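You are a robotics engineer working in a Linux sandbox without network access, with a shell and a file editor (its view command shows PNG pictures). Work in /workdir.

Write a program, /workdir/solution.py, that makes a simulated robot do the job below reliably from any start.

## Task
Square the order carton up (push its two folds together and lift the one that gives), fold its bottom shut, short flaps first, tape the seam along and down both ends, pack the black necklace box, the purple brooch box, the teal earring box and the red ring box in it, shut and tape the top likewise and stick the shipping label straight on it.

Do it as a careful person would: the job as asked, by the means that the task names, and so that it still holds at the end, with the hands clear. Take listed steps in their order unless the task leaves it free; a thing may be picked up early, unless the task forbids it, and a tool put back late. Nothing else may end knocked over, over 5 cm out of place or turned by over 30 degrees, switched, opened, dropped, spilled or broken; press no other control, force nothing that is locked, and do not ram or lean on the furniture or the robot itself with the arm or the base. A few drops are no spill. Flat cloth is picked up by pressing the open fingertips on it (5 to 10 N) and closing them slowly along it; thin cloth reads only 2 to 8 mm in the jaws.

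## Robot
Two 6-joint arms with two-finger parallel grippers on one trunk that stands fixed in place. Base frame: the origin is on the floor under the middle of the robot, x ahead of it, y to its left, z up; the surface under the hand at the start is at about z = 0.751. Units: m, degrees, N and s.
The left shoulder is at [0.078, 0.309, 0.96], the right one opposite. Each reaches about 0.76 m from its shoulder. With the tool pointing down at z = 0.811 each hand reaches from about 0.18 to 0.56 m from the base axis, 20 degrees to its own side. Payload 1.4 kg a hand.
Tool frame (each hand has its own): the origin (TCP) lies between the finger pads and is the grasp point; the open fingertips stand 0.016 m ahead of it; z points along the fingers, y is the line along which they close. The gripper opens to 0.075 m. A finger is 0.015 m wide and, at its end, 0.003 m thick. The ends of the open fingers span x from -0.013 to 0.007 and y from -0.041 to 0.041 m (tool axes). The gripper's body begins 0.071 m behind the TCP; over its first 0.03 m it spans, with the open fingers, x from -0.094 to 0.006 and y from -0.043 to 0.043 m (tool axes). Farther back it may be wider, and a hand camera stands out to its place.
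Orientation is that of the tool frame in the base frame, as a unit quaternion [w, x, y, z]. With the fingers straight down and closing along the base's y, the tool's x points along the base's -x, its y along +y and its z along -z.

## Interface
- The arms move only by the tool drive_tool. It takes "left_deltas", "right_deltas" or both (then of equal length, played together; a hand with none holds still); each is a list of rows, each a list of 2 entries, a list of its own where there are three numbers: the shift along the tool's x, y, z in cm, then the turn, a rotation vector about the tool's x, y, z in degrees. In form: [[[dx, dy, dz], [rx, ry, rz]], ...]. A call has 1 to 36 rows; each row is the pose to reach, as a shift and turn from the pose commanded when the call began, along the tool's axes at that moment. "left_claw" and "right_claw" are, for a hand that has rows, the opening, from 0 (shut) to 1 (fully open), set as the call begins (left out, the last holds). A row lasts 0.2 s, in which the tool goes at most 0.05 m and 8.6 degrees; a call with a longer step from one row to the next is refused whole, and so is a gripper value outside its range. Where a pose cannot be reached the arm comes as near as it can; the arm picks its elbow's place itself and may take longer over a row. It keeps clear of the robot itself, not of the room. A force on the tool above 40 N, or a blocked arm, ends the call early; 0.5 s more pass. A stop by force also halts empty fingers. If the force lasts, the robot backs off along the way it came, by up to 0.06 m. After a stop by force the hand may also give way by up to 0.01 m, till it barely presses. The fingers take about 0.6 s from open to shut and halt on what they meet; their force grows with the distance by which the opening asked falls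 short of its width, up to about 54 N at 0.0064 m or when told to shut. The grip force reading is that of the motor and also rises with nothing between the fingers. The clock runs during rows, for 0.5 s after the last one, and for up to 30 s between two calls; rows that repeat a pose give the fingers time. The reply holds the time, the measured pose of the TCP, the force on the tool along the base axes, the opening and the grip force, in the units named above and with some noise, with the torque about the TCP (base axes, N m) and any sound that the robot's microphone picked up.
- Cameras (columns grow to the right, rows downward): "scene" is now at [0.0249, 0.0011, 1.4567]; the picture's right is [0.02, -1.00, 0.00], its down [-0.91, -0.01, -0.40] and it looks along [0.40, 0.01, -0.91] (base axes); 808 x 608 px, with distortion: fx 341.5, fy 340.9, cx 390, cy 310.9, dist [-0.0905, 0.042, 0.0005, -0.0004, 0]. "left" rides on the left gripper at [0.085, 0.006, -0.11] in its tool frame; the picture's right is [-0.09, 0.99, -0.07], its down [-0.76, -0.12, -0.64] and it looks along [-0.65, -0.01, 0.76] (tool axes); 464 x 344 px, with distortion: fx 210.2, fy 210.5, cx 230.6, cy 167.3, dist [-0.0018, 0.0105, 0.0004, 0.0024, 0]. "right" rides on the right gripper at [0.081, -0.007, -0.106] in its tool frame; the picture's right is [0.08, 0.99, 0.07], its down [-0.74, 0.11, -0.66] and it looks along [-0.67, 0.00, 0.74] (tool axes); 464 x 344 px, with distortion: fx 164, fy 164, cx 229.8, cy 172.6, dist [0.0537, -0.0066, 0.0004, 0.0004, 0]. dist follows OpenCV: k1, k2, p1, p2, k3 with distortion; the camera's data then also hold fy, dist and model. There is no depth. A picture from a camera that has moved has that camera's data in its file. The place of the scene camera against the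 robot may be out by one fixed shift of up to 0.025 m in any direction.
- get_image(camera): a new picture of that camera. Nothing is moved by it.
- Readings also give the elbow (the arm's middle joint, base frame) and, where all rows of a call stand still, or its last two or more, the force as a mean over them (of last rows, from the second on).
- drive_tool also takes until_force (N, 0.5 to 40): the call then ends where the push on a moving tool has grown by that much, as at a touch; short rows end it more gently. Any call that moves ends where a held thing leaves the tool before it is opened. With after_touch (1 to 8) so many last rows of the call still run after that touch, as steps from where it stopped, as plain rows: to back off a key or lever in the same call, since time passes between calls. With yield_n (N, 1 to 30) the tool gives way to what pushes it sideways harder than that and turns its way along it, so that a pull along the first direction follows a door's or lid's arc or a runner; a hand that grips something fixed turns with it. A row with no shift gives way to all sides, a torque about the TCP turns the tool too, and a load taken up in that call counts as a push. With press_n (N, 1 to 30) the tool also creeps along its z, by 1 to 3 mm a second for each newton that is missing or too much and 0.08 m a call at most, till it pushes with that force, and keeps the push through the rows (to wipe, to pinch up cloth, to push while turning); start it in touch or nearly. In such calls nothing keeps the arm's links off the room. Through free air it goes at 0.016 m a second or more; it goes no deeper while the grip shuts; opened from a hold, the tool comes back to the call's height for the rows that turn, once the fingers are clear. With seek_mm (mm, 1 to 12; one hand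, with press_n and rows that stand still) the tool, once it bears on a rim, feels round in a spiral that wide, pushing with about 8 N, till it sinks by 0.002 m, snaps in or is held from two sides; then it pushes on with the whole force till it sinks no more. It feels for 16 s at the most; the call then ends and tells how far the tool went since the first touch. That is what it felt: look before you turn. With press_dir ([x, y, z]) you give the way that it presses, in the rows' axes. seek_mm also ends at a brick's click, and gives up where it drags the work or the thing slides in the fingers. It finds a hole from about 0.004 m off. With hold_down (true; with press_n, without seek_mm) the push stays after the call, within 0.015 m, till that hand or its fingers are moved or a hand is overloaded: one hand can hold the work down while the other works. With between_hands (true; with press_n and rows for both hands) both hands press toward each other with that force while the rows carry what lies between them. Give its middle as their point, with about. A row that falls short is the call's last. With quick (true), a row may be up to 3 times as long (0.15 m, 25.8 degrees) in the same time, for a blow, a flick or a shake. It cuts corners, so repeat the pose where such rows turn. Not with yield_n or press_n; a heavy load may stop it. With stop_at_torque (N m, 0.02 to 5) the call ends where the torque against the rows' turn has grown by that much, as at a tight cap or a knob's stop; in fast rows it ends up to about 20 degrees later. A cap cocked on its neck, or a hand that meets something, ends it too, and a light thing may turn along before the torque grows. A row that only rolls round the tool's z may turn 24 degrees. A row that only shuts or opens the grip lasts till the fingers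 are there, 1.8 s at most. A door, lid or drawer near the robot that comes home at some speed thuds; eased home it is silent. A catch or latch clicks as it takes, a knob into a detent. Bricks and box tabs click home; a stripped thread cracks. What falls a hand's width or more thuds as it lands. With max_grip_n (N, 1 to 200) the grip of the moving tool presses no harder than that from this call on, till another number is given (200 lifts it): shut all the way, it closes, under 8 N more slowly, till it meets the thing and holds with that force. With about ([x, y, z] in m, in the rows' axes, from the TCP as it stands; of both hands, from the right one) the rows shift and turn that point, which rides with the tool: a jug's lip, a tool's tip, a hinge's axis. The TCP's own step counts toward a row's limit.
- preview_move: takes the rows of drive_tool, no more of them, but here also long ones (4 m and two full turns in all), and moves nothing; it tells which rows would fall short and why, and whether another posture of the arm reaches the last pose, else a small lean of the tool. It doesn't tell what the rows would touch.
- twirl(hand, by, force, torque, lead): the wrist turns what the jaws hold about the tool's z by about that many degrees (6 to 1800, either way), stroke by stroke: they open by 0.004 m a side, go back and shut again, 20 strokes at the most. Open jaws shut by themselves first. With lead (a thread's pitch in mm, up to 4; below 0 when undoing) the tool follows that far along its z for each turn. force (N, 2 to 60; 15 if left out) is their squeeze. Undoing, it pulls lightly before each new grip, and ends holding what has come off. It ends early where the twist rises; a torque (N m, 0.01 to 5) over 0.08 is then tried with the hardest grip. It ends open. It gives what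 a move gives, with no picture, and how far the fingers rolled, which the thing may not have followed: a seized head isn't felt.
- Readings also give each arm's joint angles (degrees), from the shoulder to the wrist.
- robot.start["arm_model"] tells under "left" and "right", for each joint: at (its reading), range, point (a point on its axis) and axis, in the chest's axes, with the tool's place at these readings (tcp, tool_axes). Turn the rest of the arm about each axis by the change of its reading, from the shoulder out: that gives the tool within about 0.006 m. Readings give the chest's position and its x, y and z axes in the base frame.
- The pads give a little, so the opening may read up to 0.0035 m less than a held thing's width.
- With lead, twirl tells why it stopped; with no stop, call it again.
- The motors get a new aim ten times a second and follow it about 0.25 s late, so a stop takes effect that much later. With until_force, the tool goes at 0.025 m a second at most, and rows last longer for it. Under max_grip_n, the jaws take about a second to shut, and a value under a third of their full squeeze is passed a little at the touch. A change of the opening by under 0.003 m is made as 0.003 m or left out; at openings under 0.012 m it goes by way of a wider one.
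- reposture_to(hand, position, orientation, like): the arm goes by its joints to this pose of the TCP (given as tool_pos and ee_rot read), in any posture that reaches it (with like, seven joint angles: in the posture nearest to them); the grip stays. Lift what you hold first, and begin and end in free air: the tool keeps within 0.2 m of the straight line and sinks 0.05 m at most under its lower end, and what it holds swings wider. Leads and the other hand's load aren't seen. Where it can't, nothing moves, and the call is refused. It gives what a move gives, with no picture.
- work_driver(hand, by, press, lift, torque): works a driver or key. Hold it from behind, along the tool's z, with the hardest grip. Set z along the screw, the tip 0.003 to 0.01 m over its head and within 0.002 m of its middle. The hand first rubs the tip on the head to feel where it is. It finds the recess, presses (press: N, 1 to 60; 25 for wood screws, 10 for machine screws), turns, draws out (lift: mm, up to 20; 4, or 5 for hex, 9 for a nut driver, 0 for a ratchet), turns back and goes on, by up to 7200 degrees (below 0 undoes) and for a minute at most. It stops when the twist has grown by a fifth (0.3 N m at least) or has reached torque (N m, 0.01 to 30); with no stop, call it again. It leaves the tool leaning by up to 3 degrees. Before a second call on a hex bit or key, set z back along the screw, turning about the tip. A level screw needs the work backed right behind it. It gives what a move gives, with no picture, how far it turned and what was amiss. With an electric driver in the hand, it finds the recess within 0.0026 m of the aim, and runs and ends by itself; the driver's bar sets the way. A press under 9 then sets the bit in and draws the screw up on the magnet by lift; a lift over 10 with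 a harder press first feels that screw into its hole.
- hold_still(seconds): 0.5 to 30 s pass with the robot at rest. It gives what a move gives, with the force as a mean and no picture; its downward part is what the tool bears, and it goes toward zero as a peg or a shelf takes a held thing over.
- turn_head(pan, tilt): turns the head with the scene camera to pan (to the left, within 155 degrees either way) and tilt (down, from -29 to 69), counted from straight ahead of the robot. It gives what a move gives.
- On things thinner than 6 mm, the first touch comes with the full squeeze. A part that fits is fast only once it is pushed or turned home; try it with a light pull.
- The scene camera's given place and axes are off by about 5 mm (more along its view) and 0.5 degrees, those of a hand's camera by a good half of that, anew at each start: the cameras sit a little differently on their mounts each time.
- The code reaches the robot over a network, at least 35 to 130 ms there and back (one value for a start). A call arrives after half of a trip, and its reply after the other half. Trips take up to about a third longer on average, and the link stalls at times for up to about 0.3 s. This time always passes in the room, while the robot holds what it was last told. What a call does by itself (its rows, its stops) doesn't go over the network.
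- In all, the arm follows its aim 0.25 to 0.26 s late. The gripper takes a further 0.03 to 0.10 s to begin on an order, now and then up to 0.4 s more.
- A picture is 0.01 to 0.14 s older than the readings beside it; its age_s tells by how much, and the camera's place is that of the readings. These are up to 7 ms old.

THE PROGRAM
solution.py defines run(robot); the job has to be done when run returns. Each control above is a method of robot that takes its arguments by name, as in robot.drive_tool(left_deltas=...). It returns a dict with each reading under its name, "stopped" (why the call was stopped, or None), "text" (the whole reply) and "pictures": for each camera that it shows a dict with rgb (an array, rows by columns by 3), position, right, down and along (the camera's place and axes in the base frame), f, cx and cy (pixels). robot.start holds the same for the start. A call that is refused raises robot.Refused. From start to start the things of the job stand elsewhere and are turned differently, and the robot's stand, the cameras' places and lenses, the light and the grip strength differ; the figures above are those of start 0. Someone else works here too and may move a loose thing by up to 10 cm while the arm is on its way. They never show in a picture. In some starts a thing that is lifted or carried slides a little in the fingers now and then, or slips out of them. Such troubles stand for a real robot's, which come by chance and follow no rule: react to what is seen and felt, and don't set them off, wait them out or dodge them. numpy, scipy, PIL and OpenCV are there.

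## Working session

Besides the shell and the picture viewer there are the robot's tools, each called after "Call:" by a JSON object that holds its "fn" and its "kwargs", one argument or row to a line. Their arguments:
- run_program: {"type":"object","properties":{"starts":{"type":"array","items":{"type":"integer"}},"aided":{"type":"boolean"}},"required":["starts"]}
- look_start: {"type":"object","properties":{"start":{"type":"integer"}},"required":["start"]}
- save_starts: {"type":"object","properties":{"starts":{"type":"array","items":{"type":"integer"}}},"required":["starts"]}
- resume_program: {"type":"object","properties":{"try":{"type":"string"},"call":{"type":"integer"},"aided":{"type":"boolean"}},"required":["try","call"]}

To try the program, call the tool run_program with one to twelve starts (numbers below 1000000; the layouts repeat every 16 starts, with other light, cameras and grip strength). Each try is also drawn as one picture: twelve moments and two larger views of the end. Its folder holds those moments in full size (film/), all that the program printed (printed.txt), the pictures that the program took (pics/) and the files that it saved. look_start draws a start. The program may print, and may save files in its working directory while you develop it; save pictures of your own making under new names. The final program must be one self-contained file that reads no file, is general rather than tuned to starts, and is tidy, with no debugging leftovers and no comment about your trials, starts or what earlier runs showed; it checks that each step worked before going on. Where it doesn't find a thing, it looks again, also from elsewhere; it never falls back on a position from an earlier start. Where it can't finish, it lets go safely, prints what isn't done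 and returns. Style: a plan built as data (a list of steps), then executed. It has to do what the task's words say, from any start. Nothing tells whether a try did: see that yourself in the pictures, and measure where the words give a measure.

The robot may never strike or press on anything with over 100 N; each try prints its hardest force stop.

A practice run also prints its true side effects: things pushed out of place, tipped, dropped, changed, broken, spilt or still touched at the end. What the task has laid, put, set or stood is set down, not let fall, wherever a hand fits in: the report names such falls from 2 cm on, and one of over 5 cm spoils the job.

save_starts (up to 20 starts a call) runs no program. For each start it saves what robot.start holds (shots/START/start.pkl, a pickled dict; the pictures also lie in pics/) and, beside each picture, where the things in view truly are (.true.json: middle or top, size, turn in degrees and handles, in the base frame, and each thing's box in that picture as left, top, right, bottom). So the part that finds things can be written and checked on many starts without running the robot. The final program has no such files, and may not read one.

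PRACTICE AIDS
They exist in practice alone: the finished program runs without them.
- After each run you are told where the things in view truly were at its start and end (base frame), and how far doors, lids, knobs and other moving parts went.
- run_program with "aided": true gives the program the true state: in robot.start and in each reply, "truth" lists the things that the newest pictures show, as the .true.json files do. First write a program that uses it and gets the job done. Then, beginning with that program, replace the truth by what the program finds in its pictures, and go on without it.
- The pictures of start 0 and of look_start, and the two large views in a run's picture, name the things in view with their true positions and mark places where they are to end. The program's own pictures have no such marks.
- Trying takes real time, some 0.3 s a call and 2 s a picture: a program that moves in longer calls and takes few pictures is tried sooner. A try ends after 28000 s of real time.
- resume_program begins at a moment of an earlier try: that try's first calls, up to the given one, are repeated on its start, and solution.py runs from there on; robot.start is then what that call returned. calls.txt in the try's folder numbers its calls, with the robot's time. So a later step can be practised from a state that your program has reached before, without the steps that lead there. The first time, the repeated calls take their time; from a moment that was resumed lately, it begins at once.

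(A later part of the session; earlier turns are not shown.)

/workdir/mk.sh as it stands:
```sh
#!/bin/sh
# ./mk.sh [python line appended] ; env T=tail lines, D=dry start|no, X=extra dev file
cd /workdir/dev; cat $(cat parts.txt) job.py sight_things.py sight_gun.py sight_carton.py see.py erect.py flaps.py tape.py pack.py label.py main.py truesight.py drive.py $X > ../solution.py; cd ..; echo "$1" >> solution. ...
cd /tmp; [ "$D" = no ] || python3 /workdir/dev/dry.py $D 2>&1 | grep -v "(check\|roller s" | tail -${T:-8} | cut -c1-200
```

View /tmp/m.png

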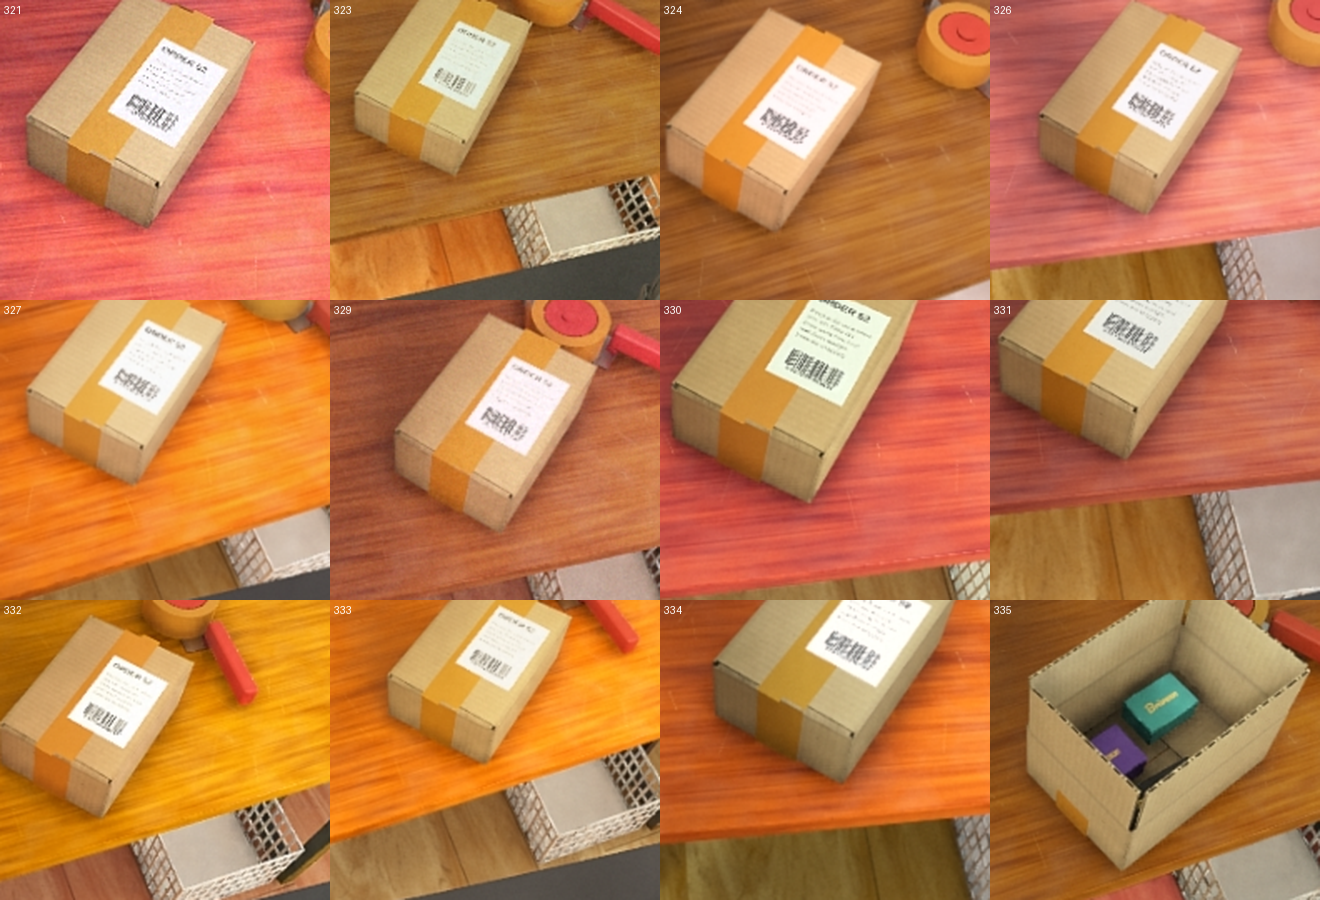

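```bash
cd /workdir && cp solution.py dev/final_104.txt; D=no ./mk.sh "BYE=1"
```

```text
(no output)
```

Call:
{"fn": "run_program", "kwargs": {
  "starts": [335,400,402,403,405,408,410,413,415,422,430,441],
  "aided": true
}}

```text
start 335: the program ran to its end; ended at 855 s after 528 calls; force stops 0; side effects: none; picture: runs/104_start335/film.png
truly, at the start (base frame, m): order carton middle [0.456, -0.072, 0.743], turned -88.0 degrees; black necklace box middle [0.349, 0.254, 0.755], turned 80.0 degrees; order carton inside top [0.414, -0.074, 0.817], turned -88.0 degrees; purple brooch box middle [0.334, 0.165, 0.757], turned -141.0 degrees; teal earring box middle [0.449, 0.18, 0.756], turned -123.0 degrees; red ring box middle [0.473, 0.311, 0.761], turned -74.0 degrees; shipping label middle [0.594, 0.181, 0.816], turned -79.0 degrees; order carton left bottom flap middle [0.374, -0.043, 0.749], turned to 0.0 degrees (shut 90.0, open 0.0); order carton front bottom flap middle [0.372, -0.075, 0.743], turned to 0.0 degrees (shut 90.0, open 0.0); order carton left wall middle [0.454, -0.04, 0.749], turned to 2.0 degrees (shut 90.0, open 0.0); order carton back bottom flap middle [0.377, -0.22, 0.751], turned to 0.0 degrees (shut 90.0, open 0.0); order carton back wall middle [0.461, -0.217, 0.751], turned to 178.0 degrees (shut 90.0, open 0.0); order carton left top flap middle [0.535, -0.037, 0.749], turned to 0.0 degrees (shut 90.0, open 0.0); order carton front top flap middle [0.54, -0.069, 0.743], turned to 0.0 degrees (shut 90.0, open 0.0); label feeder middle [0.62, 0.186, 0.779], turned -79.0 degrees; order carton back top flap middle [0.545, -0.214, 0.751], turned to 0.0 degrees (shut 90.0, open 0.0)
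truly, at the end (base frame, m): order carton inside top [0.456, -0.218, 0.748], turned 136.0 degrees; red ring box middle [0.492, -0.272, 0.767], turned 137.0 degrees; shipping label middle [0.438, -0.238, 0.839], turned -134.0 degrees
truly, parts that move: order carton left bottom flap turns from 90 (shut) to 0 (open) degrees: 0 at the start, 0 to 156.4 on the way, 89.8 at the end; order carton front bottom flap turns from 90 (shut) to 0 (open) degrees: 0 at the start, -2.5 to 90.4 on the way, 90.1 at the end; order carton left wall turns from 90 (shut) to 0 (open) degrees: 2 at the start, 2 to 135 on the way, 88.8 at the end; order carton back bottom flap turns from 90 (shut) to 0 (open) degrees: 0 at the start, -10.4 to 90.3 on the way, 90.1 at the end; order carton back wall turns from 90 (shut) to 0 (open) degrees: 178 at the start, 45 to 178 on the way, 91.2 at the end; order carton left top flap turns from 90 (shut) to 0 (open) degrees: 0 at the start, -1 to 128.5 on the way, 90 at the end; order carton front top flap turns from 90 (shut) to 0 (open) degrees: 0 at the start, -1 to 90.3 on the way, 90.3 at the end; order carton back top flap turns from 90 (shut) to 0 (open) degrees: 0 at the start, -4.5 to 90.3 on the way, 90.3 at the end
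TROUBLE 2 fold_long_flaps a long flap has jammed #120
NO 2 is_taped
ALL DONE

start 400: the program ran to its end; ended at 850 s after 504 calls; force stops 0; side effects: none; picture: runs/104_start400/film.png
truly, at the start (base frame, m): order carton middle [0.407, -0.197, 0.753], turned -122.0 degrees; black necklace box middle [0.35, 0.165, 0.765], turned 89.0 degrees; order carton inside top [0.371, -0.175, 0.827], turned -122.0 degrees; purple brooch box middle [0.334, 0.034, 0.767], turned 172.0 degrees; teal earring box middle [0.469, 0.064, 0.766], turned -102.0 degrees; red ring box middle [0.47, 0.169, 0.771], turned -96.0 degrees; shipping label middle [0.589, 0.061, 0.826], turned -97.0 degrees; order carton left bottom flap middle [0.355, -0.127, 0.759], turned to 0.0 degrees (shut 90.0, open 0.0); order carton front bottom flap middle [0.335, -0.153, 0.753], turned to 0.0 degrees (shut 90.0, open 0.0); order carton left wall middle [0.424, -0.169, 0.759], turned to 2.0 degrees (shut 90.0, open 0.0); order carton back bottom flap middle [0.259, -0.276, 0.761], turned to 0.0 degrees (shut 90.0, open 0.0); order carton back wall middle [0.331, -0.321, 0.761], turned to 178.0 degrees (shut 90.0, open 0.0); order carton left top flap middle [0.493, -0.212, 0.759], turned to 0.0 degrees (shut 90.0, open 0.0); order carton front top flap middle [0.479, -0.241, 0.753], turned to 0.0 degrees (shut 90.0, open 0.0); order carton right bottom flap middle [0.245, -0.306, 0.755], turned to -0.0 degrees (shut 90.0, open 0.0); order carton back top flap middle [0.403, -0.365, 0.761], turned to 0.0 degrees (shut 90.0, open 0.0)
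truly, at the end (base frame, m): order carton inside top [0.452, -0.22, 0.758], turned 134.0 degrees; red ring box middle [0.487, -0.275, 0.777], turned 134.0 degrees; shipping label middle [0.44, -0.239, 0.849], turned -136.0 degrees
truly, parts that move: order carton left bottom flap turns from 90 (shut) to 0 (open) degrees: 0 at the start, -0.1 to 163.2 on the way, 89.9 at the end; order carton front bottom flap turns from 90 (shut) to 0 (open) degrees: 0 at the start, -1.3 to 90.4 on the way, 90 at the end; order carton left wall turns from 90 (shut) to 0 (open) degrees: 2 at the start, 2 to 135 on the way, 87.4 at the end; order carton back bottom flap turns from 90 (shut) to 0 (open) degrees: 0 at the start, -9.3 to 90.3 on the way, 90 at the end; order carton back wall turns from 90 (shut) to 0 (open) degrees: 178 at the start, 45 to 178 on the way, 92.6 at the end; order carton left top flap turns from 90 (shut) to 0 (open) degrees: 0 at the start, 0 to 128.6 on the way, 90 at the end; order carton front top flap turns from 90 (shut) to 0 (open) degrees: 0 at the start, -2.7 to 90.3 on the way, 90.3 at the end; order carton right bottom flap turns from 90 (shut) to 0 (open) degrees: -0 at the start, -0 to 163.3 on the way, 89.7 at the end
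ALL DONE

start 402: the program ran to its end; ended at 930 s after 530 calls; force stops 0; side effects: none; picture: runs/104_start402/film.png
truly, at the start (base frame, m): order carton middle [0.402, -0.263, 0.756], turned -14.0 degrees; black necklace box middle [0.342, 0.07, 0.769], turned -110.0 degrees; order carton inside top [0.392, -0.304, 0.83], turned -14.0 degrees; purple brooch box middle [0.332, -0.029, 0.771], turned 73.0 degrees; teal earring box middle [0.425, -0.071, 0.77], turned -86.0 degrees; red ring box middle [0.472, 0.055, 0.775], turned -76.0 degrees; shipping label middle [0.575, -0.05, 0.83], turned -101.0 degrees; order carton left bottom flap middle [0.351, -0.333, 0.762], turned to 0.0 degrees (shut 90.0, open 0.0); order carton front bottom flap middle [0.381, -0.345, 0.756], turned to 0.0 degrees (shut 90.0, open 0.0); order carton left wall middle [0.37, -0.255, 0.762], turned to 2.0 degrees (shut 90.0, open 0.0); order carton left top flap middle [0.389, -0.177, 0.762], turned to 0.0 degrees (shut 90.0, open 0.0); order carton front top flap middle [0.422, -0.181, 0.756], turned to 0.0 degrees (shut 90.0, open 0.0); order carton back bottom flap middle [0.522, -0.379, 0.765], turned to 0.0 degrees (shut 90.0, open 0.0); order carton back wall middle [0.542, -0.298, 0.765], turned to 178.0 degrees (shut 90.0, open 0.0); flower brooch middle [0.557, 0.351, 0.76], turned 176.0 degrees; order carton back top flap middle [0.562, -0.216, 0.765], turned to 0.0 degrees (shut 90.0, open 0.0)
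truly, at the end (base frame, m): order carton inside top [0.455, -0.216, 0.762], turned 133.0 degrees; red ring box middle [0.489, -0.277, 0.781], turned 133.0 degrees; shipping label middle [0.431, -0.233, 0.853], turned -138.0 degrees
truly, parts that move: order carton left bottom flap turns from 90 (shut) to 0 (open) degrees: 0 at the start, -0.2 to 166.5 on the way, 89.8 at the end; order carton front bottom flap turns from 90 (shut) to 0 (open) degrees: 0 at the start, -1.6 to 90.4 on the way, 90 at the end; order carton left wall turns from 90 (shut) to 0 (open) degrees: 2 at the start, 2 to 135 on the way, 87.3 at the end; order carton left top flap turns from 90 (shut) to 0 (open) degrees: 0 at the start, -0.2 to 128.6 on the way, 90 at the end; order carton front top flap turns from 90 (shut) to 0 (open) degrees: 0 at the start, -0.6 to 90.3 on the way, 90.3 at the end; order carton back bottom flap turns from 90 (shut) to 0 (open) degrees: 0 at the start, -8.3 to 90.3 on the way, 90 at the end; order carton back wall turns from 90 (shut) to 0 (open) degrees: 178 at the start, 45 to 178 on the way, 92.7 at the end; order carton back top flap turns from 90 (shut) to 0 (open) degrees: 0 at the start, -2.3 to 90.3 on the way, 90.3 at the end
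ALL DONE

start 403: the program ran to its end; ended at 898 s after 517 calls; force stops 0; side effects: none; picture: runs/104_start403/film.png
truly, at the start (base frame, m): order carton middle [0.466, -0.13, 0.746], turned -87.0 degrees; black necklace box middle [0.392, 0.201, 0.759], turned -120.0 degrees; order carton inside top [0.424, -0.132, 0.82], turned -87.0 degrees; purple brooch box middle [0.351, 0.082, 0.761], turned -90.0 degrees; teal earring box middle [0.457, 0.096, 0.76], turned -101.0 degrees; red ring box middle [0.498, 0.204, 0.765], turned -83.0 degrees; shipping label middle [0.595, 0.101, 0.82], turned -95.0 degrees; order carton left bottom flap middle [0.384, -0.101, 0.752], turned to 0.0 degrees (shut 90.0, open 0.0); order carton front bottom flap middle [0.382, -0.133, 0.746], turned to 0.0 degrees (shut 90.0, open 0.0); order carton left wall middle [0.465, -0.097, 0.752], turned to 2.0 degrees (shut 90.0, open 0.0); order carton back bottom flap middle [0.389, -0.278, 0.755], turned to 0.0 degrees (shut 90.0, open 0.0); order carton back wall middle [0.473, -0.274, 0.755], turned to 178.0 degrees (shut 90.0, open 0.0); order carton left top flap middle [0.545, -0.093, 0.752], turned to 0.0 degrees (shut 90.0, open 0.0); order carton front top flap middle [0.55, -0.126, 0.746], turned to 0.0 degrees (shut 90.0, open 0.0); order carton back top flap middle [0.557, -0.271, 0.755], turned to 0.0 degrees (shut 90.0, open 0.0); label feeder middle [0.621, 0.098, 0.782], turned -95.0 degrees
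truly, at the end (base frame, m): red ring box middle [0.488, -0.271, 0.771], turned 132.0 degrees; shipping label middle [0.431, -0.228, 0.843], turned -138.0 degrees
truly, parts that move: order carton left bottom flap turns from 90 (shut) to 0 (open) degrees: 0 at the start, -0.1 to 162.1 on the way, 89.8 at the end; order carton front bottom flap turns from 90 (shut) to 0 (open) degrees: 0 at the start, -1.8 to 90.4 on the way, 90 at the end; order carton left wall turns from 90 (shut) to 0 (open) degrees: 2 at the start, 2 to 135 on the way, 87.3 at the end; order carton back bottom flap turns from 90 (shut) to 0 (open) degrees: 0 at the start, -8.1 to 90.3 on the way, 90 at the end; order carton back wall turns from 90 (shut) to 0 (open) degrees: 178 at the start, 45 to 178 on the way, 92.7 at the end; order carton left top flap turns from 90 (shut) to 0 (open) degrees: 0 at the start, -0.4 to 128.6 on the way, 90 at the end; order carton front top flap turns from 90 (shut) to 0 (open) degrees: 0 at the start, -2.8 to 90.3 on the way, 90.3 at the end; order carton back top flap turns from 90 (shut) to 0 (open) degrees: 0 at the start, -2.2 to 90.3 on the way, 90.3 at the end
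TROUBLE 4 pack_box a move was stopped (stopped in row 4 (right hand): the held thing left the tool; the commanded pose is now the measured one) #237
NO 4 is_packed
ALL DONE

start 405: the program ran to its end; ended at 873 s after 521 calls; force stops 0; side effects: none; picture: runs/104_start405/film.png
truly, at the start (base frame, m): order carton middle [0.475, -0.264, 0.758], turned -75.0 degrees; black necklace box middle [0.454, 0.093, 0.771], turned 178.0 degrees; order carton inside top [0.435, -0.275, 0.832], turned -75.0 degrees; purple brooch box middle [0.391, -0.053, 0.773], turned -123.0 degrees; teal earring box middle [0.516, -0.046, 0.772], turned -81.0 degrees; red ring box middle [0.558, 0.049, 0.777], turned -83.0 degrees; shipping label middle [0.644, -0.043, 0.832], turned -112.0 degrees; order carton left bottom flap middle [0.389, -0.253, 0.764], turned to 0.0 degrees (shut 90.0, open 0.0); order carton front bottom flap middle [0.394, -0.286, 0.758], turned to 0.0 degrees (shut 90.0, open 0.0); order carton left wall middle [0.467, -0.232, 0.764], turned to 2.0 degrees (shut 90.0, open 0.0); order carton back bottom flap middle [0.432, -0.426, 0.767], turned to 0.0 degrees (shut 90.0, open 0.0); order carton left top flap middle [0.545, -0.211, 0.764], turned to 0.0 degrees (shut 90.0, open 0.0); order carton front top flap middle [0.557, -0.242, 0.758], turned to 0.0 degrees (shut 90.0, open 0.0); order carton back wall middle [0.513, -0.404, 0.767], turned to 178.0 degrees (shut 90.0, open 0.0); order carton back top flap middle [0.594, -0.382, 0.767], turned to 0.0 degrees (shut 90.0, open 0.0); flower brooch middle [0.652, 0.35, 0.761], turned 176.0 degrees
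truly, at the end (base frame, m): red ring box middle [0.492, -0.269, 0.783], turned 134.0 degrees; shipping label middle [0.441, -0.231, 0.854], turned -135.0 degrees
truly, parts that move: order carton left bottom flap turns from 90 (shut) to 0 (open) degrees: 0 at the start, 0 to 162.6 on the way, 89.8 at the end; order carton front bottom flap turns from 90 (shut) to 0 (open) degrees: 0 at the start, -2.3 to 90.4 on the way, 90.1 at the end; order carton left wall turns from 90 (shut) to 0 (open) degrees: 2 at the start, 2 to 135 on the way, 87.3 at the end; order carton back bottom flap turns from 90 (shut) to 0 (open) degrees: 0 at the start, -4.9 to 90.3 on the way, 90.1 at the end; order carton left top flap turns from 90 (shut) to 0 (open) degrees: 0 at the start, 0 to 128.5 on the way, 90 at the end; order carton front top flap turns from 90 (shut) to 0 (open) degrees: 0 at the start, -1 to 90.3 on the way, 90.3 at the end; order carton back wall turns from 90 (shut) to 0 (open) degrees: 178 at the start, 45 to 178 on the way, 92.7 at the end; order carton back top flap turns from 90 (shut) to 0 (open) degrees: 0 at the start, -2.5 to 90.3 on the way, 90.3 at the end
ALL DONE

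start 408: the program ran to its end; ended at 887 s after 496 calls; force stops 0; side effects: none; picture: runs/104_start408/film.png
truly, at the start (base frame, m): black necklace box middle [0.324, 0.234, 0.769], turned 12.0 degrees; order carton inside top [0.322, -0.15, 0.831], turned -109.0 degrees; purple brooch box middle [0.278, 0.08, 0.771], turned -103.0 degrees; teal earring box middle [0.394, 0.107, 0.77], turned -87.0 degrees; red ring box middle [0.402, 0.187, 0.775], turned -79.0 degrees; shipping label middle [0.527, 0.104, 0.83], turned -89.0 degrees; order carton left bottom flap middle [0.297, -0.106, 0.763], turned to 0.0 degrees (shut 90.0, open 0.0); order carton front bottom flap middle [0.283, -0.136, 0.757], turned to 0.0 degrees (shut 90.0, open 0.0); order carton left wall middle [0.373, -0.133, 0.763], turned to 2.0 degrees (shut 90.0, open 0.0); order carton back bottom flap middle [0.235, -0.273, 0.765], turned to 0.0 degrees (shut 90.0, open 0.0); order carton left top flap middle [0.449, -0.159, 0.763], turned to 0.0 degrees (shut 90.0, open 0.0); order carton back wall middle [0.314, -0.3, 0.765], turned to 178.0 degrees (shut 90.0, open 0.0); order carton front top flap middle [0.442, -0.191, 0.757], turned to 0.0 degrees (shut 90.0, open 0.0); order carton back top flap middle [0.394, -0.328, 0.765], turned to 0.0 degrees (shut 90.0, open 0.0); flower brooch middle [0.481, 0.504, 0.76], turned -178.0 degrees; order slip middle [0.487, 0.38, 0.755], turned -99.0 degrees
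truly, at the end (base frame, m): red ring box middle [0.485, -0.275, 0.781], turned -46.0 degrees; shipping label middle [0.428, -0.23, 0.853], turned -137.0 degrees
truly, parts that move: order carton left bottom flap turns from 90 (shut) to 0 (open) degrees: 0 at the start, -0.3 to 163.8 on the way, 89.9 at the end; order carton front bottom flap turns from 90 (shut) to 0 (open) degrees: 0 at the start, -1.1 to 90.4 on the way, 90.1 at the end; order carton left wall turns from 90 (shut) to 0 (open) degrees: 2 at the start, 2 to 135 on the way, 87.3 at the end; order carton back bottom flap turns from 90 (shut) to 0 (open) degrees: 0 at the start, -7 to 90.3 on the way, 90 at the end; order carton left top flap turns from 90 (shut) to 0 (open) degrees: 0 at the start, -0.2 to 128.6 on the way, 90 at the end; order carton back wall turns from 90 (shut) to 0 (open) degrees: 178 at the start, 89.5 to 178 on the way, 92.7 at the end; order carton front top flap turns from 90 (shut) to 0 (open) degrees: 0 at the start, -3.4 to 90.3 on the way, 90.3 at the end; order carton back top flap turns from 90 (shut) to 0 (open) degrees: 0 at the start, -2.6 to 90.3 on the way, 90.3 at the end
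ALL DONE

start 410: the program ran to its end; ended at 870 s after 503 calls; force stops 0; side effects: none; picture: runs/104_start410/film.png
truly, at the start (base frame, m): order carton middle [0.531, -0.232, 0.758], turned -111.0 degrees; black necklace box middle [0.4, 0.118, 0.77], turned 75.0 degrees; order carton inside top [0.492, -0.217, 0.832], turned -111.0 degrees; purple brooch box middle [0.342, -0.016, 0.772], turned 149.0 degrees; teal earring box middle [0.52, -0.013, 0.771], turned -88.0 degrees; red ring box middle [0.525, 0.101, 0.776], turned -51.0 degrees; shipping label middle [0.628, -0.027, 0.831], turned -96.0 degrees; order carton front bottom flap middle [0.452, -0.201, 0.758], turned to 0.0 degrees (shut 90.0, open 0.0); order carton left bottom flap middle [0.468, -0.172, 0.764], turned to 0.0 degrees (shut 90.0, open 0.0); order carton back bottom flap middle [0.399, -0.336, 0.766], turned to 0.0 degrees (shut 90.0, open 0.0); order carton left wall middle [0.543, -0.202, 0.764], turned to 2.0 degrees (shut 90.0, open 0.0); order carton back wall middle [0.478, -0.367, 0.766], turned to 178.0 degrees (shut 90.0, open 0.0); flower brooch middle [0.639, 0.374, 0.761], turned 174.0 degrees; order carton left top flap middle [0.618, -0.232, 0.764], turned to 0.0 degrees (shut 90.0, open 0.0); order carton front top flap middle [0.609, -0.263, 0.758], turned to 0.0 degrees (shut 90.0, open 0.0); order carton back top flap middle [0.556, -0.398, 0.766], turned to 0.0 degrees (shut 90.0, open 0.0)
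truly, at the end (base frame, m): red ring box middle [0.482, -0.275, 0.782], turned 44.0 degrees; shipping label middle [0.433, -0.233, 0.854], turned -137.0 degrees
truly, parts that move: order carton front bottom flap turns from 90 (shut) to 0 (open) degrees: 0 at the start, -1.5 to 90.3 on the way, 90 at the end; order carton left bottom flap turns from 90 (shut) to 0 (open) degrees: 0 at the start, 0 to 163.4 on the way, 89.8 at the end; order carton back bottom flap turns from 90 (shut) to 0 (open) degrees: 0 at the start, -6.2 to 90.3 on the way, 90 at the end; order carton left wall turns from 90 (shut) to 0 (open) degrees: 2 at the start, 2 to 135 on the way, 87.3 at the end; order carton back wall turns from 90 (shut) to 0 (open) degrees: 178 at the start, 45 to 178 on the way, 92.7 at the end; order carton left top flap turns from 90 (shut) to 0 (open) degrees: 0 at the start, 0 to 128.6 on the way, 90 at the end; order carton front top flap turns from 90 (shut) to 0 (open) degrees: 0 at the start, -0.7 to 90.3 on the way, 90.3 at the end; order carton back top flap turns from 90 (shut) to 0 (open) degrees: 0 at the start, -1.4 to 90.3 on the way, 90.3 at the end
ALL DONE

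start 413: the program ran to its end; ended at 825 s after 495 calls; force stops 0; side effects: none; picture: runs/104_start413/film.png
truly, at the start (base frame, m): black necklace box middle [0.342, 0.292, 0.762], turned 154.0 degrees; order carton inside top [0.433, -0.049, 0.824], turned -109.0 degrees; purple brooch box middle [0.351, 0.145, 0.764], turned -119.0 degrees; teal earring box middle [0.481, 0.152, 0.763], turned -81.0 degrees; red ring box middle [0.465, 0.256, 0.768], turned -65.0 degrees; shipping label middle [0.593, 0.178, 0.824], turned -82.0 degrees; order carton back bottom flap middle [0.346, -0.173, 0.758], turned to 0.0 degrees (shut 90.0, open 0.0); order carton front bottom flap middle [0.393, -0.036, 0.75], turned to 0.0 degrees (shut 90.0, open 0.0); order carton left bottom flap middle [0.406, -0.006, 0.756], turned to 0.0 degrees (shut 90.0, open 0.0); order carton back wall middle [0.426, -0.2, 0.758], turned to 178.0 degrees (shut 90.0, open 0.0); order carton left wall middle [0.483, -0.032, 0.756], turned to 2.0 degrees (shut 90.0, open 0.0); order carton back top flap middle [0.506, -0.227, 0.758], turned to 0.0 degrees (shut 90.0, open 0.0); order carton front top flap middle [0.552, -0.089, 0.75], turned to 0.0 degrees (shut 90.0, open 0.0); order carton left top flap middle [0.559, -0.057, 0.756], turned to 0.0 degrees (shut 90.0, open 0.0); label feeder middle [0.619, 0.181, 0.786], turned -82.0 degrees
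truly, at the end (base frame, m): red ring box middle [0.489, -0.275, 0.775], turned 133.0 degrees; shipping label middle [0.441, -0.238, 0.846], turned -138.0 degrees
truly, parts that move: order carton back bottom flap turns from 90 (shut) to 0 (open) degrees: 0 at the start, -6.2 to 90.3 on the way, 90 at the end; order carton front bottom flap turns from 90 (shut) to 0 (open) degrees: 0 at the start, -3.2 to 90.4 on the way, 90.1 at the end; order carton left bottom flap turns from 90 (shut) to 0 (open) degrees: 0 at the start, 0 to 165.9 on the way, 89.8 at the end; order carton back wall turns from 90 (shut) to 0 (open) degrees: 178 at the start, 45 to 178 on the way, 92.6 at the end; order carton left wall turns from 90 (shut) to 0 (open) degrees: 2 at the start, 2 to 135 on the way, 87.4 at the end; order carton back top flap turns from 90 (shut) to 0 (open) degrees: 0 at the start, -3.2 to 90.3 on the way, 90.3 at the end; order carton front top flap turns from 90 (shut) to 0 (open) degrees: 0 at the start, -1.3 to 90.4 on the way, 90.3 at the end; order carton left top flap turns from 90 (shut) to 0 (open) degrees: 0 at the start, -0.2 to 128.5 on the way, 90 at the end
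ALL DONE

start 415: the program ran to its end; ended at 797 s after 482 calls; force stops 0; side effects: none; picture: runs/104_start415/film.png
truly, at the start (base frame, m): order carton middle [0.456, -0.072, 0.743], turned -88.0 degrees; black necklace box middle [0.349, 0.254, 0.755], turned 80.0 degrees; order carton inside top [0.414, -0.074, 0.817], turned -88.0 degrees; purple brooch box middle [0.334, 0.165, 0.757], turned -141.0 degrees; teal earring box middle [0.449, 0.181, 0.756], turned -123.0 degrees; red ring box middle [0.473, 0.312, 0.761], turned -74.0 degrees; shipping label middle [0.594, 0.181, 0.816], turned -79.0 degrees; order carton front bottom flap middle [0.372, -0.075, 0.743], turned to 0.0 degrees (shut 90.0, open 0.0); order carton left bottom flap middle [0.374, -0.043, 0.749], turned to 0.0 degrees (shut 90.0, open 0.0); order carton back bottom flap middle [0.377, -0.22, 0.751], turned to 0.0 degrees (shut 90.0, open 0.0); order carton left wall middle [0.454, -0.04, 0.749], turned to 2.0 degrees (shut 90.0, open 0.0); order carton back wall middle [0.461, -0.217, 0.751], turned to 178.0 degrees (shut 90.0, open 0.0); order carton left top flap middle [0.535, -0.037, 0.749], turned to 0.0 degrees (shut 90.0, open 0.0); order carton front top flap middle [0.54, -0.069, 0.743], turned to 0.0 degrees (shut 90.0, open 0.0); order carton back top flap middle [0.545, -0.214, 0.751], turned to 0.0 degrees (shut 90.0, open 0.0); label feeder middle [0.62, 0.186, 0.779], turned -79.0 degrees
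truly, at the end (base frame, m): order carton inside top [0.457, -0.216, 0.748], turned 133.0 degrees; red ring box middle [0.492, -0.27, 0.767], turned 133.0 degrees; shipping label middle [0.435, -0.233, 0.839], turned -137.0 degrees
truly, parts that move: order carton front bottom flap turns from 90 (shut) to 0 (open) degrees: 0 at the start, -2.1 to 90.4 on the way, 90 at the end; order carton left bottom flap turns from 90 (shut) to 0 (open) degrees: 0 at the start, 0 to 159.7 on the way, 89.8 at the end; order carton back bottom flap turns from 90 (shut) to 0 (open) degrees: 0 at the start, -11 to 90.3 on the way, 90 at the end; order carton left wall turns from 90 (shut) to 0 (open) degrees: 2 at the start, 2 to 135 on the way, 87.3 at the end; order carton back wall turns from 90 (shut) to 0 (open) degrees: 178 at the start, 45 to 178 on the way, 92.7 at the end; order carton left top flap turns from 90 (shut) to 0 (open) degrees: 0 at the start, -0.5 to 128.6 on the way, 90 at the end; order carton front top flap turns from 90 (shut) to 0 (open) degrees: 0 at the start, -1.9 to 90.3 on the way, 90.3 at the end; order carton back top flap turns from 90 (shut) to 0 (open) degrees: 0 at the start, -3.3 to 90.3 on the way, 90.3 at the end
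ALL DONE

start 422: the program ran to its end; ended at 852 s after 504 calls; force stops 0; side effects: none; picture: runs/104_start422/film.png
truly, at the start (base frame, m): order carton middle [0.485, -0.188, 0.757], turned -92.0 degrees; black necklace box middle [0.434, 0.191, 0.77], turned -97.0 degrees; order carton inside top [0.443, -0.186, 0.831], turned -92.0 degrees; purple brooch box middle [0.436, 0.056, 0.772], turned -122.0 degrees; teal earring box middle [0.528, 0.078, 0.771], turned -124.0 degrees; red ring box middle [0.557, 0.179, 0.776], turned -98.0 degrees; shipping label middle [0.682, 0.063, 0.831], turned -100.0 degrees; order carton front bottom flap middle [0.401, -0.185, 0.757], turned to 0.0 degrees (shut 90.0, open 0.0); order carton left bottom flap middle [0.406, -0.152, 0.763], turned to 0.0 degrees (shut 90.0, open 0.0); order carton back bottom flap middle [0.396, -0.33, 0.766], turned to 0.0 degrees (shut 90.0, open 0.0); order carton left wall middle [0.487, -0.155, 0.763], turned to 2.0 degrees (shut 90.0, open 0.0); order carton back wall middle [0.48, -0.333, 0.766], turned to 178.0 degrees (shut 90.0, open 0.0); order carton left top flap middle [0.567, -0.158, 0.763], turned to 0.0 degrees (shut 90.0, open 0.0); order carton front top flap middle [0.57, -0.191, 0.757], turned to 0.0 degrees (shut 90.0, open 0.0); order carton back top flap middle [0.564, -0.336, 0.766], turned to 0.0 degrees (shut 90.0, open 0.0); red tape gun middle [0.511, -0.512, 0.785], turned 21.0 degrees
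truly, at the end (base frame, m): red ring box middle [0.493, -0.272, 0.782], turned 44.0 degrees; shipping label middle [0.438, -0.235, 0.854], turned -137.0 degrees
truly, parts that move: order carton front bottom flap turns from 90 (shut) to 0 (open) degrees: 0 at the start, -0.8 to 90.3 on the way, 90 at the end; order carton left bottom flap turns from 90 (shut) to 0 (open) degrees: 0 at the start, 0 to 164.4 on the way, 89.8 at the end; order carton back bottom flap turns from 90 (shut) to 0 (open) degrees: 0 at the start, -5.9 to 90.3 on the way, 90 at the end; order carton left wall turns from 90 (shut) to 0 (open) degrees: 2 at the start, 2 to 135 on the way, 87.3 at the end; order carton back wall turns from 90 (shut) to 0 (open) degrees: 178 at the start, 45 to 178 on the way, 92.7 at the end; order carton left top flap turns from 90 (shut) to 0 (open) degrees: 0 at the start, -0.2 to 128.5 on the way, 90 at the end; order carton front top flap turns from 90 (shut) to 0 (open) degrees: 0 at the start, -1.5 to 90.3 on the way, 90.3 at the end; order carton back top flap turns from 90 (shut) to 0 (open) degrees: 0 at the start, -2.6 to 90.3 on the way, 90.3 at the end
TROUBLE 5 pack_box the purple brooch box is not between the fingers #265
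NO 5 is_packed
ALL DONE

start 430: the program ran to its end; ended at 900 s after 527 calls; force stops 0; side effects: none; picture: runs/104_start430/film.png
truly, at the start (base frame, m): black necklace box middle [0.437, 0.129, 0.77], turned 14.0 degrees; order carton inside top [0.446, -0.202, 0.831], turned -106.0 degrees; purple brooch box middle [0.405, 0.022, 0.772], turned -95.0 degrees; teal earring box middle [0.542, 0.036, 0.771], turned -88.0 degrees; red ring box middle [0.607, 0.113, 0.776], turned -99.0 degrees; shipping label middle [0.685, -0.004, 0.831], turned -90.0 degrees; order carton left bottom flap middle [0.417, -0.161, 0.763], turned to 0.0 degrees (shut 90.0, open 0.0); order carton front bottom flap middle [0.405, -0.191, 0.757], turned to 0.0 degrees (shut 90.0, open 0.0); order carton back bottom flap middle [0.366, -0.331, 0.766], turned to 0.0 degrees (shut 90.0, open 0.0); order carton left wall middle [0.495, -0.182, 0.763], turned to 2.0 degrees (shut 90.0, open 0.0); order carton back wall middle [0.447, -0.353, 0.766], turned to 178.0 degrees (shut 90.0, open 0.0); order carton left top flap middle [0.573, -0.204, 0.763], turned to 0.0 degrees (shut 90.0, open 0.0); order carton front top flap middle [0.568, -0.236, 0.757], turned to 0.0 degrees (shut 90.0, open 0.0); order carton back top flap middle [0.528, -0.376, 0.766], turned to 0.0 degrees (shut 90.0, open 0.0); label feeder middle [0.711, -0.004, 0.793], turned -90.0 degrees
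truly, at the end (base frame, m): red ring box middle [0.503, -0.272, 0.782], turned 49.0 degrees; shipping label middle [0.447, -0.234, 0.854], turned -136.0 degrees
truly, parts that move: order carton left bottom flap turns from 90 (shut) to 0 (open) degrees: 0 at the start, 0 to 165.6 on the way, 89.8 at the end; order carton front bottom flap turns from 90 (shut) to 0 (open) degrees: 0 at the start, -1.8 to 90.4 on the way, 90 at the end; order carton back bottom flap turns from 90 (shut) to 0 (open) degrees: 0 at the start, -5.8 to 90.3 on the way, 90 at the end; order carton left wall turns from 90 (shut) to 0 (open) degrees: 2 at the start, 2 to 135 on the way, 87.3 at the end; order carton back wall turns from 90 (shut) to 0 (open) degrees: 178 at the start, 45 to 178 on the way, 92.7 at the end; order carton left top flap turns from 90 (shut) to 0 (open) degrees: 0 at the start, 0 to 128.6 on the way, 90 at the end; order carton front top flap turns from 90 (shut) to 0 (open) degrees: 0 at the start, -1 to 90.3 on the way, 90.3 at the end; order carton back top flap turns from 90 (shut) to 0 (open) degrees: 0 at the start, -2.8 to 90.3 on the way, 90.3 at the end
TROUBLE 7 pack_box the red ring box is not between the fingers #326
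NO 7 is_packed
TROUBLE 7 pack_box the red ring box is not between the fingers #351
NO 7 is_packed
ALL DONE

start 441: the program ran to its end; ended at 821 s after 497 calls; force stops 0; side effects: none; picture: runs/104_start441/film.png
truly, at the start (base frame, m): order carton middle [0.489, -0.088, 0.746], turned -124.0 degrees; black necklace box middle [0.378, 0.259, 0.759], turned -107.0 degrees; order carton inside top [0.454, -0.065, 0.82], turned -124.0 degrees; purple brooch box middle [0.32, 0.173, 0.761], turned -134.0 degrees; teal earring box middle [0.445, 0.169, 0.76], turned -94.0 degrees; red ring box middle [0.499, 0.29, 0.765], turned -102.0 degrees; shipping label middle [0.582, 0.181, 0.82], turned -88.0 degrees; order carton back bottom flap middle [0.339, -0.162, 0.755], turned to 0.0 degrees (shut 90.0, open 0.0); order carton front bottom flap middle [0.419, -0.041, 0.746], turned to 0.0 degrees (shut 90.0, open 0.0); order carton left bottom flap middle [0.44, -0.016, 0.752], turned to 0.0 degrees (shut 90.0, open 0.0); order carton back wall middle [0.409, -0.209, 0.755], turned to 178.0 degrees (shut 90.0, open 0.0); order carton left wall middle [0.507, -0.061, 0.752], turned to 2.0 degrees (shut 90.0, open 0.0); flower brooch middle [0.577, 0.583, 0.749], turned -180.0 degrees; order carton back top flap middle [0.479, -0.255, 0.755], turned to 0.0 degrees (shut 90.0, open 0.0); order slip middle [0.583, 0.473, 0.745], turned -90.0 degrees; order carton left top flap middle [0.575, -0.106, 0.752], turned to 0.0 degrees (shut 90.0, open 0.0)
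truly, at the end (base frame, m): red ring box middle [0.472, -0.275, 0.771], turned -136.0 degrees; shipping label middle [0.42, -0.232, 0.843], turned -136.0 degrees
truly, parts that move: order carton back bottom flap turns from 90 (shut) to 0 (open) degrees: 0 at the start, -5.6 to 90.3 on the way, 90.1 at the end; order carton front bottom flap turns from 90 (shut) to 0 (open) degrees: 0 at the start, -1.2 to 90.4 on the way, 90.1 at the end; order carton left bottom flap turns from 90 (shut) to 0 (open) degrees: 0 at the start, -0.2 to 165.5 on the way, 89.9 at the end; order carton back wall turns from 90 (shut) to 0 (open) degrees: 178 at the start, 45 to 178 on the way, 92.7 at the end; order carton left wall turns from 90 (shut) to 0 (open) degrees: 2 at the start, 2 to 135 on the way, 87.4 at the end; order carton back top flap turns from 90 (shut) to 0 (open) degrees: 0 at the start, -2.4 to 90.3 on the way, 90.3 at the end; order carton left top flap turns from 90 (shut) to 0 (open) degrees: 0 at the start, -0.1 to 128.5 on the way, 90 at the end; order carton front top flap turns from 90 (shut) to 0 (open) degrees: 0 at the start, -1.2 to 90.4 on the way, 90.3 at the end
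ALL DONE
```

```bash
cd /workdir && grep -n "SEE red\|TROUBLE" runs/104_start430/log.txt | cut -c1-150; awk '/^#32[0-7] /||/^#34[5-9] /||/^#35[0-2] /' runs/104_start430/log.txt | cut -c1-220; echo; grep -n "SEE purple\|TROUBLE" runs/104_start422/log.txt | cut -c1-150; echo; grep -n "SEE black\|TROUBLE" runs/104_start403/log.txt | cut -c1-150
```

```text
53:  SEE red ring box s 1.86 [604 111] y81 ERR [1 -2 -1] 0.5 
457:  SEE red ring box s 1.72 [605 111] y82 ERR [1 -2 -1] 0.7 
460:  SEE red ring box l 1.96 [603 112] y80 ERR [-1 -2 -1] -0.9 
463:TROUBLE pack_box the red ring box is not between the fingers [2677, 2592] pick_box(job, "left", name, grasp_to_pass)
485:  SEE red ring box s 1.86 [603 111] y83 ERR [0 -2 -1] 2.6 
488:  SEE red ring box l 1.95 [600 111] y80 ERR [-2 -2 -1] 0.3 
498:  SEE red ring box s 2.36 [383 -40] y27 ERR [2 -1 -1] -1.7 
501:  SEE red ring box r 2.22 [383 -40] y27 ERR [1 0 -1] -2.2 
504:TROUBLE pack_box the red ring box is not between the fingers [2679, 2592] pick_box(job, "right", name, grasp_to_pack)
514:  SEE red ring box s 2.31 [449 -73] y29 ERR [2 -1 -1] -1.5 True
527:  SEE red ring box s 2.28 [449 -73] y28 ERR [1 -1 -1] -1.6 
530:  SEE red ring box r 2.11 [450 -71] y28 ERR [3 1 -1] -2.4 
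544:  SEE red ring box r 3.09 [404 -397] y9 ERR [2 0 -1] -0.1 
#320 t=529 r[265 -502 1016] e[0 1 -1] f[0 0 1] g0.0  
#323 t=534 l[605 110 851] e[0 -2 -2] f[0 0 1] g70.9  
#325 t=536 l[601 112 791] e[-1 0 -2] f[0 0 1] g70.9  
#326 t=538 l[600 111 787] e[-3 -1 -6] f[0 0 0] g52.3  
#345 t=565 l[384 -46 843] e[0 -1 0] f[0 0 0] g65.7  
#346 t=568 l[323 420 1017] e[1 0 0] f[0 0 0] g65.7  
#348 t=572 r[384 -40 855] e[-1 3 0] f[0 0 0] g70.5  
#350 t=574 r[383 -40 795] e[-2 2 0] f[0 0 0] g70.5  
#351 t=579 r[382 -40 792] e[-3 2 -3] f[0 -1 2] g0.4  

40:  SEE purple brooch box s 2.96 [432 57] y147 ERR [0 0 -1] -0.7 
365:  SEE purple brooch box s 2.97 [432 57] y148 ERR [0 1 -1] -0.3 
368:  SEE purple brooch box r 3.45 [432 56] y147 ERR [0 0 -1] -0.8 
371:TROUBLE pack_box the purple brooch box is not between the fingers [2679, 2592] pick_box(job, "right", name, grasp_to_pack)
381:  SEE purple brooch box s 3.02 [481 -31] y145 ERR [-1 1 -1] 0.0 True
401:  SEE purple brooch box s 3.00 [481 -31] y145 ERR [-1 1 -1] 0.0 
404:  SEE purple brooch box r 3.39 [482 -32] y144 ERR [1 -1 -1] -0.8 
418:  SEE purple brooch box r 2.98 [425 -247] y102 ERR [0 0 -1] 0.2 

38:  SEE black necklace box s 3.01 [389 200] y150 ERR [0 -1 0] 0.1 
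306:  SEE black necklace box s 3.03 [389 200] y150 ERR [0 -1 0] -0.1 
309:  SEE black necklace box l 2.96 [386 201] y150 ERR [-2 0 0] -0.2 
319:  SEE black necklace box s 2.83 [456 -14] y140 ERR [1 -1 0] 0.6 
322:  SEE black necklace box r 3.27 [455 -14] y139 ERR [1 0 0] 0.2 
328:TROUBLE pack_box a move was stopped (stopped in row 4 (right hand): the held thing left the tool; the commanded pose is now the measured one) [267
358:  SEE black necklace box r 0.42 [429 -317] y18 ERR [-23 -302 6] 60.6 [  9.764 180.     -0.265   0.004   2.132]
362:  SEE black necklace box s 2.95 [453 -16] y137 ERR [1 0 0] 0.2 
365:  SEE black necklace box r 3.31 [453 -15] y137 ERR [1 1 0] 0.2 
386:  SEE black necklace box r 3.05 [371 -251] y99 ERR [2 -1 0] -0.4 
```

```bash
cd /workdir && for d in runs/0[6-9]*_start* runs/10*_start*; do [ -f $d/log.txt ] && grep -h "SEE [a-z]* [a-z]* box [slr] .*ERR \[-\?[0-9] -\?[0-9] " $d/log.txt | awk -v d=$d '{print $6, $2, $5, d}'; done | sort -n | awk '!s[$2 $3 $4]++' | head -16; python3 -c "
from PIL import Image
import glob
d='runs/104_start430/'
fs=[d+'039s.png']+[f for f in sorted(glob.glob(d+'32*l.png'))][:1]
print(fs)
im=Image.new('RGB',(1272,608))
im.paste(Image.open(fs[0]),(0,0)); im.paste(Image.open(fs[1]),(808,0))
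im.save('/tmp/m.png')"; sed -n '/^def rims/,/^def fit_edges/p;/^def scan/,/^$/p' dev/cam.py; sed -n '/^class View/,/def rays/p' dev/cam.py
```

```text
0.67 purple r runs/079_start49
1.64 teal s runs/073_start60
1.67 red r runs/075_start49
1.72 black r runs/095_start117
1.72 red s runs/104_start430
1.73 red r runs/091_start71
1.75 red r runs/073_start49
1.78 purple s runs/073_start60
1.83 red r runs/073_start48
1.85 red l runs/073_start50
1.89 red r runs/104_start402
1.89 red s runs/073_start60
1.90 black r runs/079_start49
1.90 red l runs/073_start48
1.91 red l runs/073_start49
1.92 red l runs/075_start49
['runs/104_start430/039s.png', 'runs/104_start430/324l.png']
def scan(view, centre, reach, yaws, score, extent, cell=0.002):
    """Where a flat pattern fits at the height of a centre and within reach of it: a score, place and axes for each yaw, the best first.

def rims(patch, size, a, b):
    """The colours of four strips along a rectangle's sides, from a to b outside them."""
    x, y = np.array(size[:2]) / 2
    return np.array([patch(s * (x + a), s * (x + b), -y, y) for s in (1, -1)] + [patch(-x, x, s * (y + a), s * (y + b)) for s in (1, -1)])


def on_blocks(blocks, owner, local):
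    """Points given in the blocks' own measures, -1 to 1."""
    return blocks[owner, :3] + np.einsum("nij,nj->ni", blocks[owner, 3:12].reshape(-1, 3, 3), local * blocks[owner, 12:])


def hidden(eye, points, blocks):
    """Which points lie behind or inside some blocks."""
    axes, half = blocks[:, 3:12].reshape(-1, 3, 3), np.maximum(blocks[:, 12:, None] - 1e-5, 0)
    start = np.einsum("ni,nij->nj", eye - blocks[:, :3], axes)[..., None]
    slowness = 1 / (axes.transpose(0, 2, 1) @ (points - eye).T + 1e-12)
    middle, span = -start * slowness, half * np.abs(slowness)
    return ((middle - span).max(1) < np.minimum((middle + span).min(1), 1)).any(0)


def edge_marks(blocks, spacing):
    """Marks along the blocks' edges: to which block each belongs, where on it it lies, and the way its edge runs."""
    rows = []
    for k, axis, a, b in product(range(len(blocks)), range(3), (-1, 1), (-1, 1)):
        n = round(2 * blocks[k, 12 + axis] / spacing - 0.3)
        local = np.roll(np.c_[(np.arange(n) * 2 + 1) / max(n, 1) - 1, np.tile([a, b], (n, 1))], axis, 1)
        rows.append(np.c_[np.full(n, k), local, np.tile(np.eye(3)[axis], (n, 1))])
    rows = np.vstack(rows)
    return rows[:, 0].astype(int), rows[:, 1:4], rows[:, 4:]


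def edge_profile(view, blocks, marks, reach):
    """The marks that show, their pixels, the ways across their edges, and how sharply the picture changes along these."""
    points = on_blocks(blocks, *marks[:2])
    shown = view.shows(view.project(points)) & ~hidden(view.p, points, blocks)
    owner, local, run = (m[shown | (not shown.any())] for m in marks)
    pixels, ahead = (view.project(on_blocks(blocks, owner, local + s * run)) for s in (0, 0.01))
    along = (ahead - pixels) / (np.linalg.norm(ahead - pixels, axis=1, keepdims=True) + 1e-12)
    normal = along[:, ::-1] * [1, -1]
    strip = pixels[:, None] + np.arange(-reach - 1, reach + 1.1, 0.5)[:, None] * normal[:, None]
    values = sum(sample(view.smooth, strip + s * along[:, None]) for s in (-1.2, 0, 1.2)) @ MIX.T
    change = np.linalg.norm((values[:, 4:] - values[:, :-4]) * [1, 1.5, 1.5], axis=2) / values[..., :1].mean(1)
    return (owner, local), pixels, normal, change * shown.any()


def support(change):
    return change ** 2 / (change ** 2 + FAINT ** 2)


def agreement(view, blocks, marks):
    """For each spot of the picture on which marks show, how well they lie on an edge."""
    _, pixels, _, strength = edge_profile(view, blocks, marks, 1)
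    spots, spot = np.unique(pixels // 5 @ [1, 1000], return_inverse=True)
    best = np.zeros(len(spots))
    np.maximum.at(best, spot, support(strength.max(1)))
    return best


def covered(view, likely, blocks):
    """The sum of a half-size map over the patch that some thin plates make in the picture."""
    corners = on_blocks(blocks, np.arange(len(blocks)).repeat(4), np.tile([(-1, -1, 0), (1, -1, 0), (1, 1, 0), (-1, 1, 0)], (len(blocks), 1)))
    mask = np.zeros(likely.shape, np.uint8)
    for plate in view.project(corners).reshape(-1, 4, 2):
        cv2.fillConvexPoly(mask, np.int32(8 * np.clip(plate, -999, 1999)), 1, shift=4)
    return likely[mask & view.free[::2, ::2] > 0].sum()


def fit_edges(view, model, spread, reaches=(5, 4, 4, 3, 3, 2, 2), spacing=0.005):
class View:
    """One picture with its lens and its place."""

    def __init__(self, pic):
        self.rgb = np.ascontiguousarray(pic["rgb"], np.uint8)
        self.p = np.array(pic["position"], float)
        u, _, vt = np.linalg.svd(np.column_stack([pic["right"], pic["down"], pic["along"]]))
        self.R = u @ vt
        self.given = self.p, self.R
        self.f = np.array([pic["f"], pic.get("fy", pic["f"])], float)
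        self.c = np.array([pic["cx"], pic["cy"]], float)
        self.dist = np.array(pic.get("dist", np.zeros(5)), float)
        self.cover(np.zeros((0, 4)))

    @cached_property
    def smooth(self):
        return cv2.GaussianBlur(self.rgb.astype(np.float32), (0, 0), 0.6) + 12

    @cached_property
    def planes(self):
        """The picture as lightness and two colour differences, which shadows change little."""
        return np.log(self.smooth) @ MIX.T

    def project(self, points):
        """Pixels of points; those behind or far beside the camera land far outside the picture."""
        local = (np.asarray(points, float) - self.p) @ self.R
        depth = np.maximum(local[..., 2], 1e-3)
        x, y = local[..., 0] / depth, local[..., 1] / depth
        k1, k2, p1, p2, k3 = self.dist
        r2 = np.minimum(x * x + y * y, 3.5)
        s = 1 + r2 * (k1 + r2 * (k2 + r2 * k3))
        a, b = np.clip(x, -2, 2), np.clip(y, -2, 2)
        return np.stack([x * s + 2 * p1 * a * b + p2 * (r2 + 2 * a * a),
                         y * s + p1 * (r2 + 2 * b * b) + 2 * p2 * a * b], -1) * self.f + self.c

    def rays(self, pixels):
```

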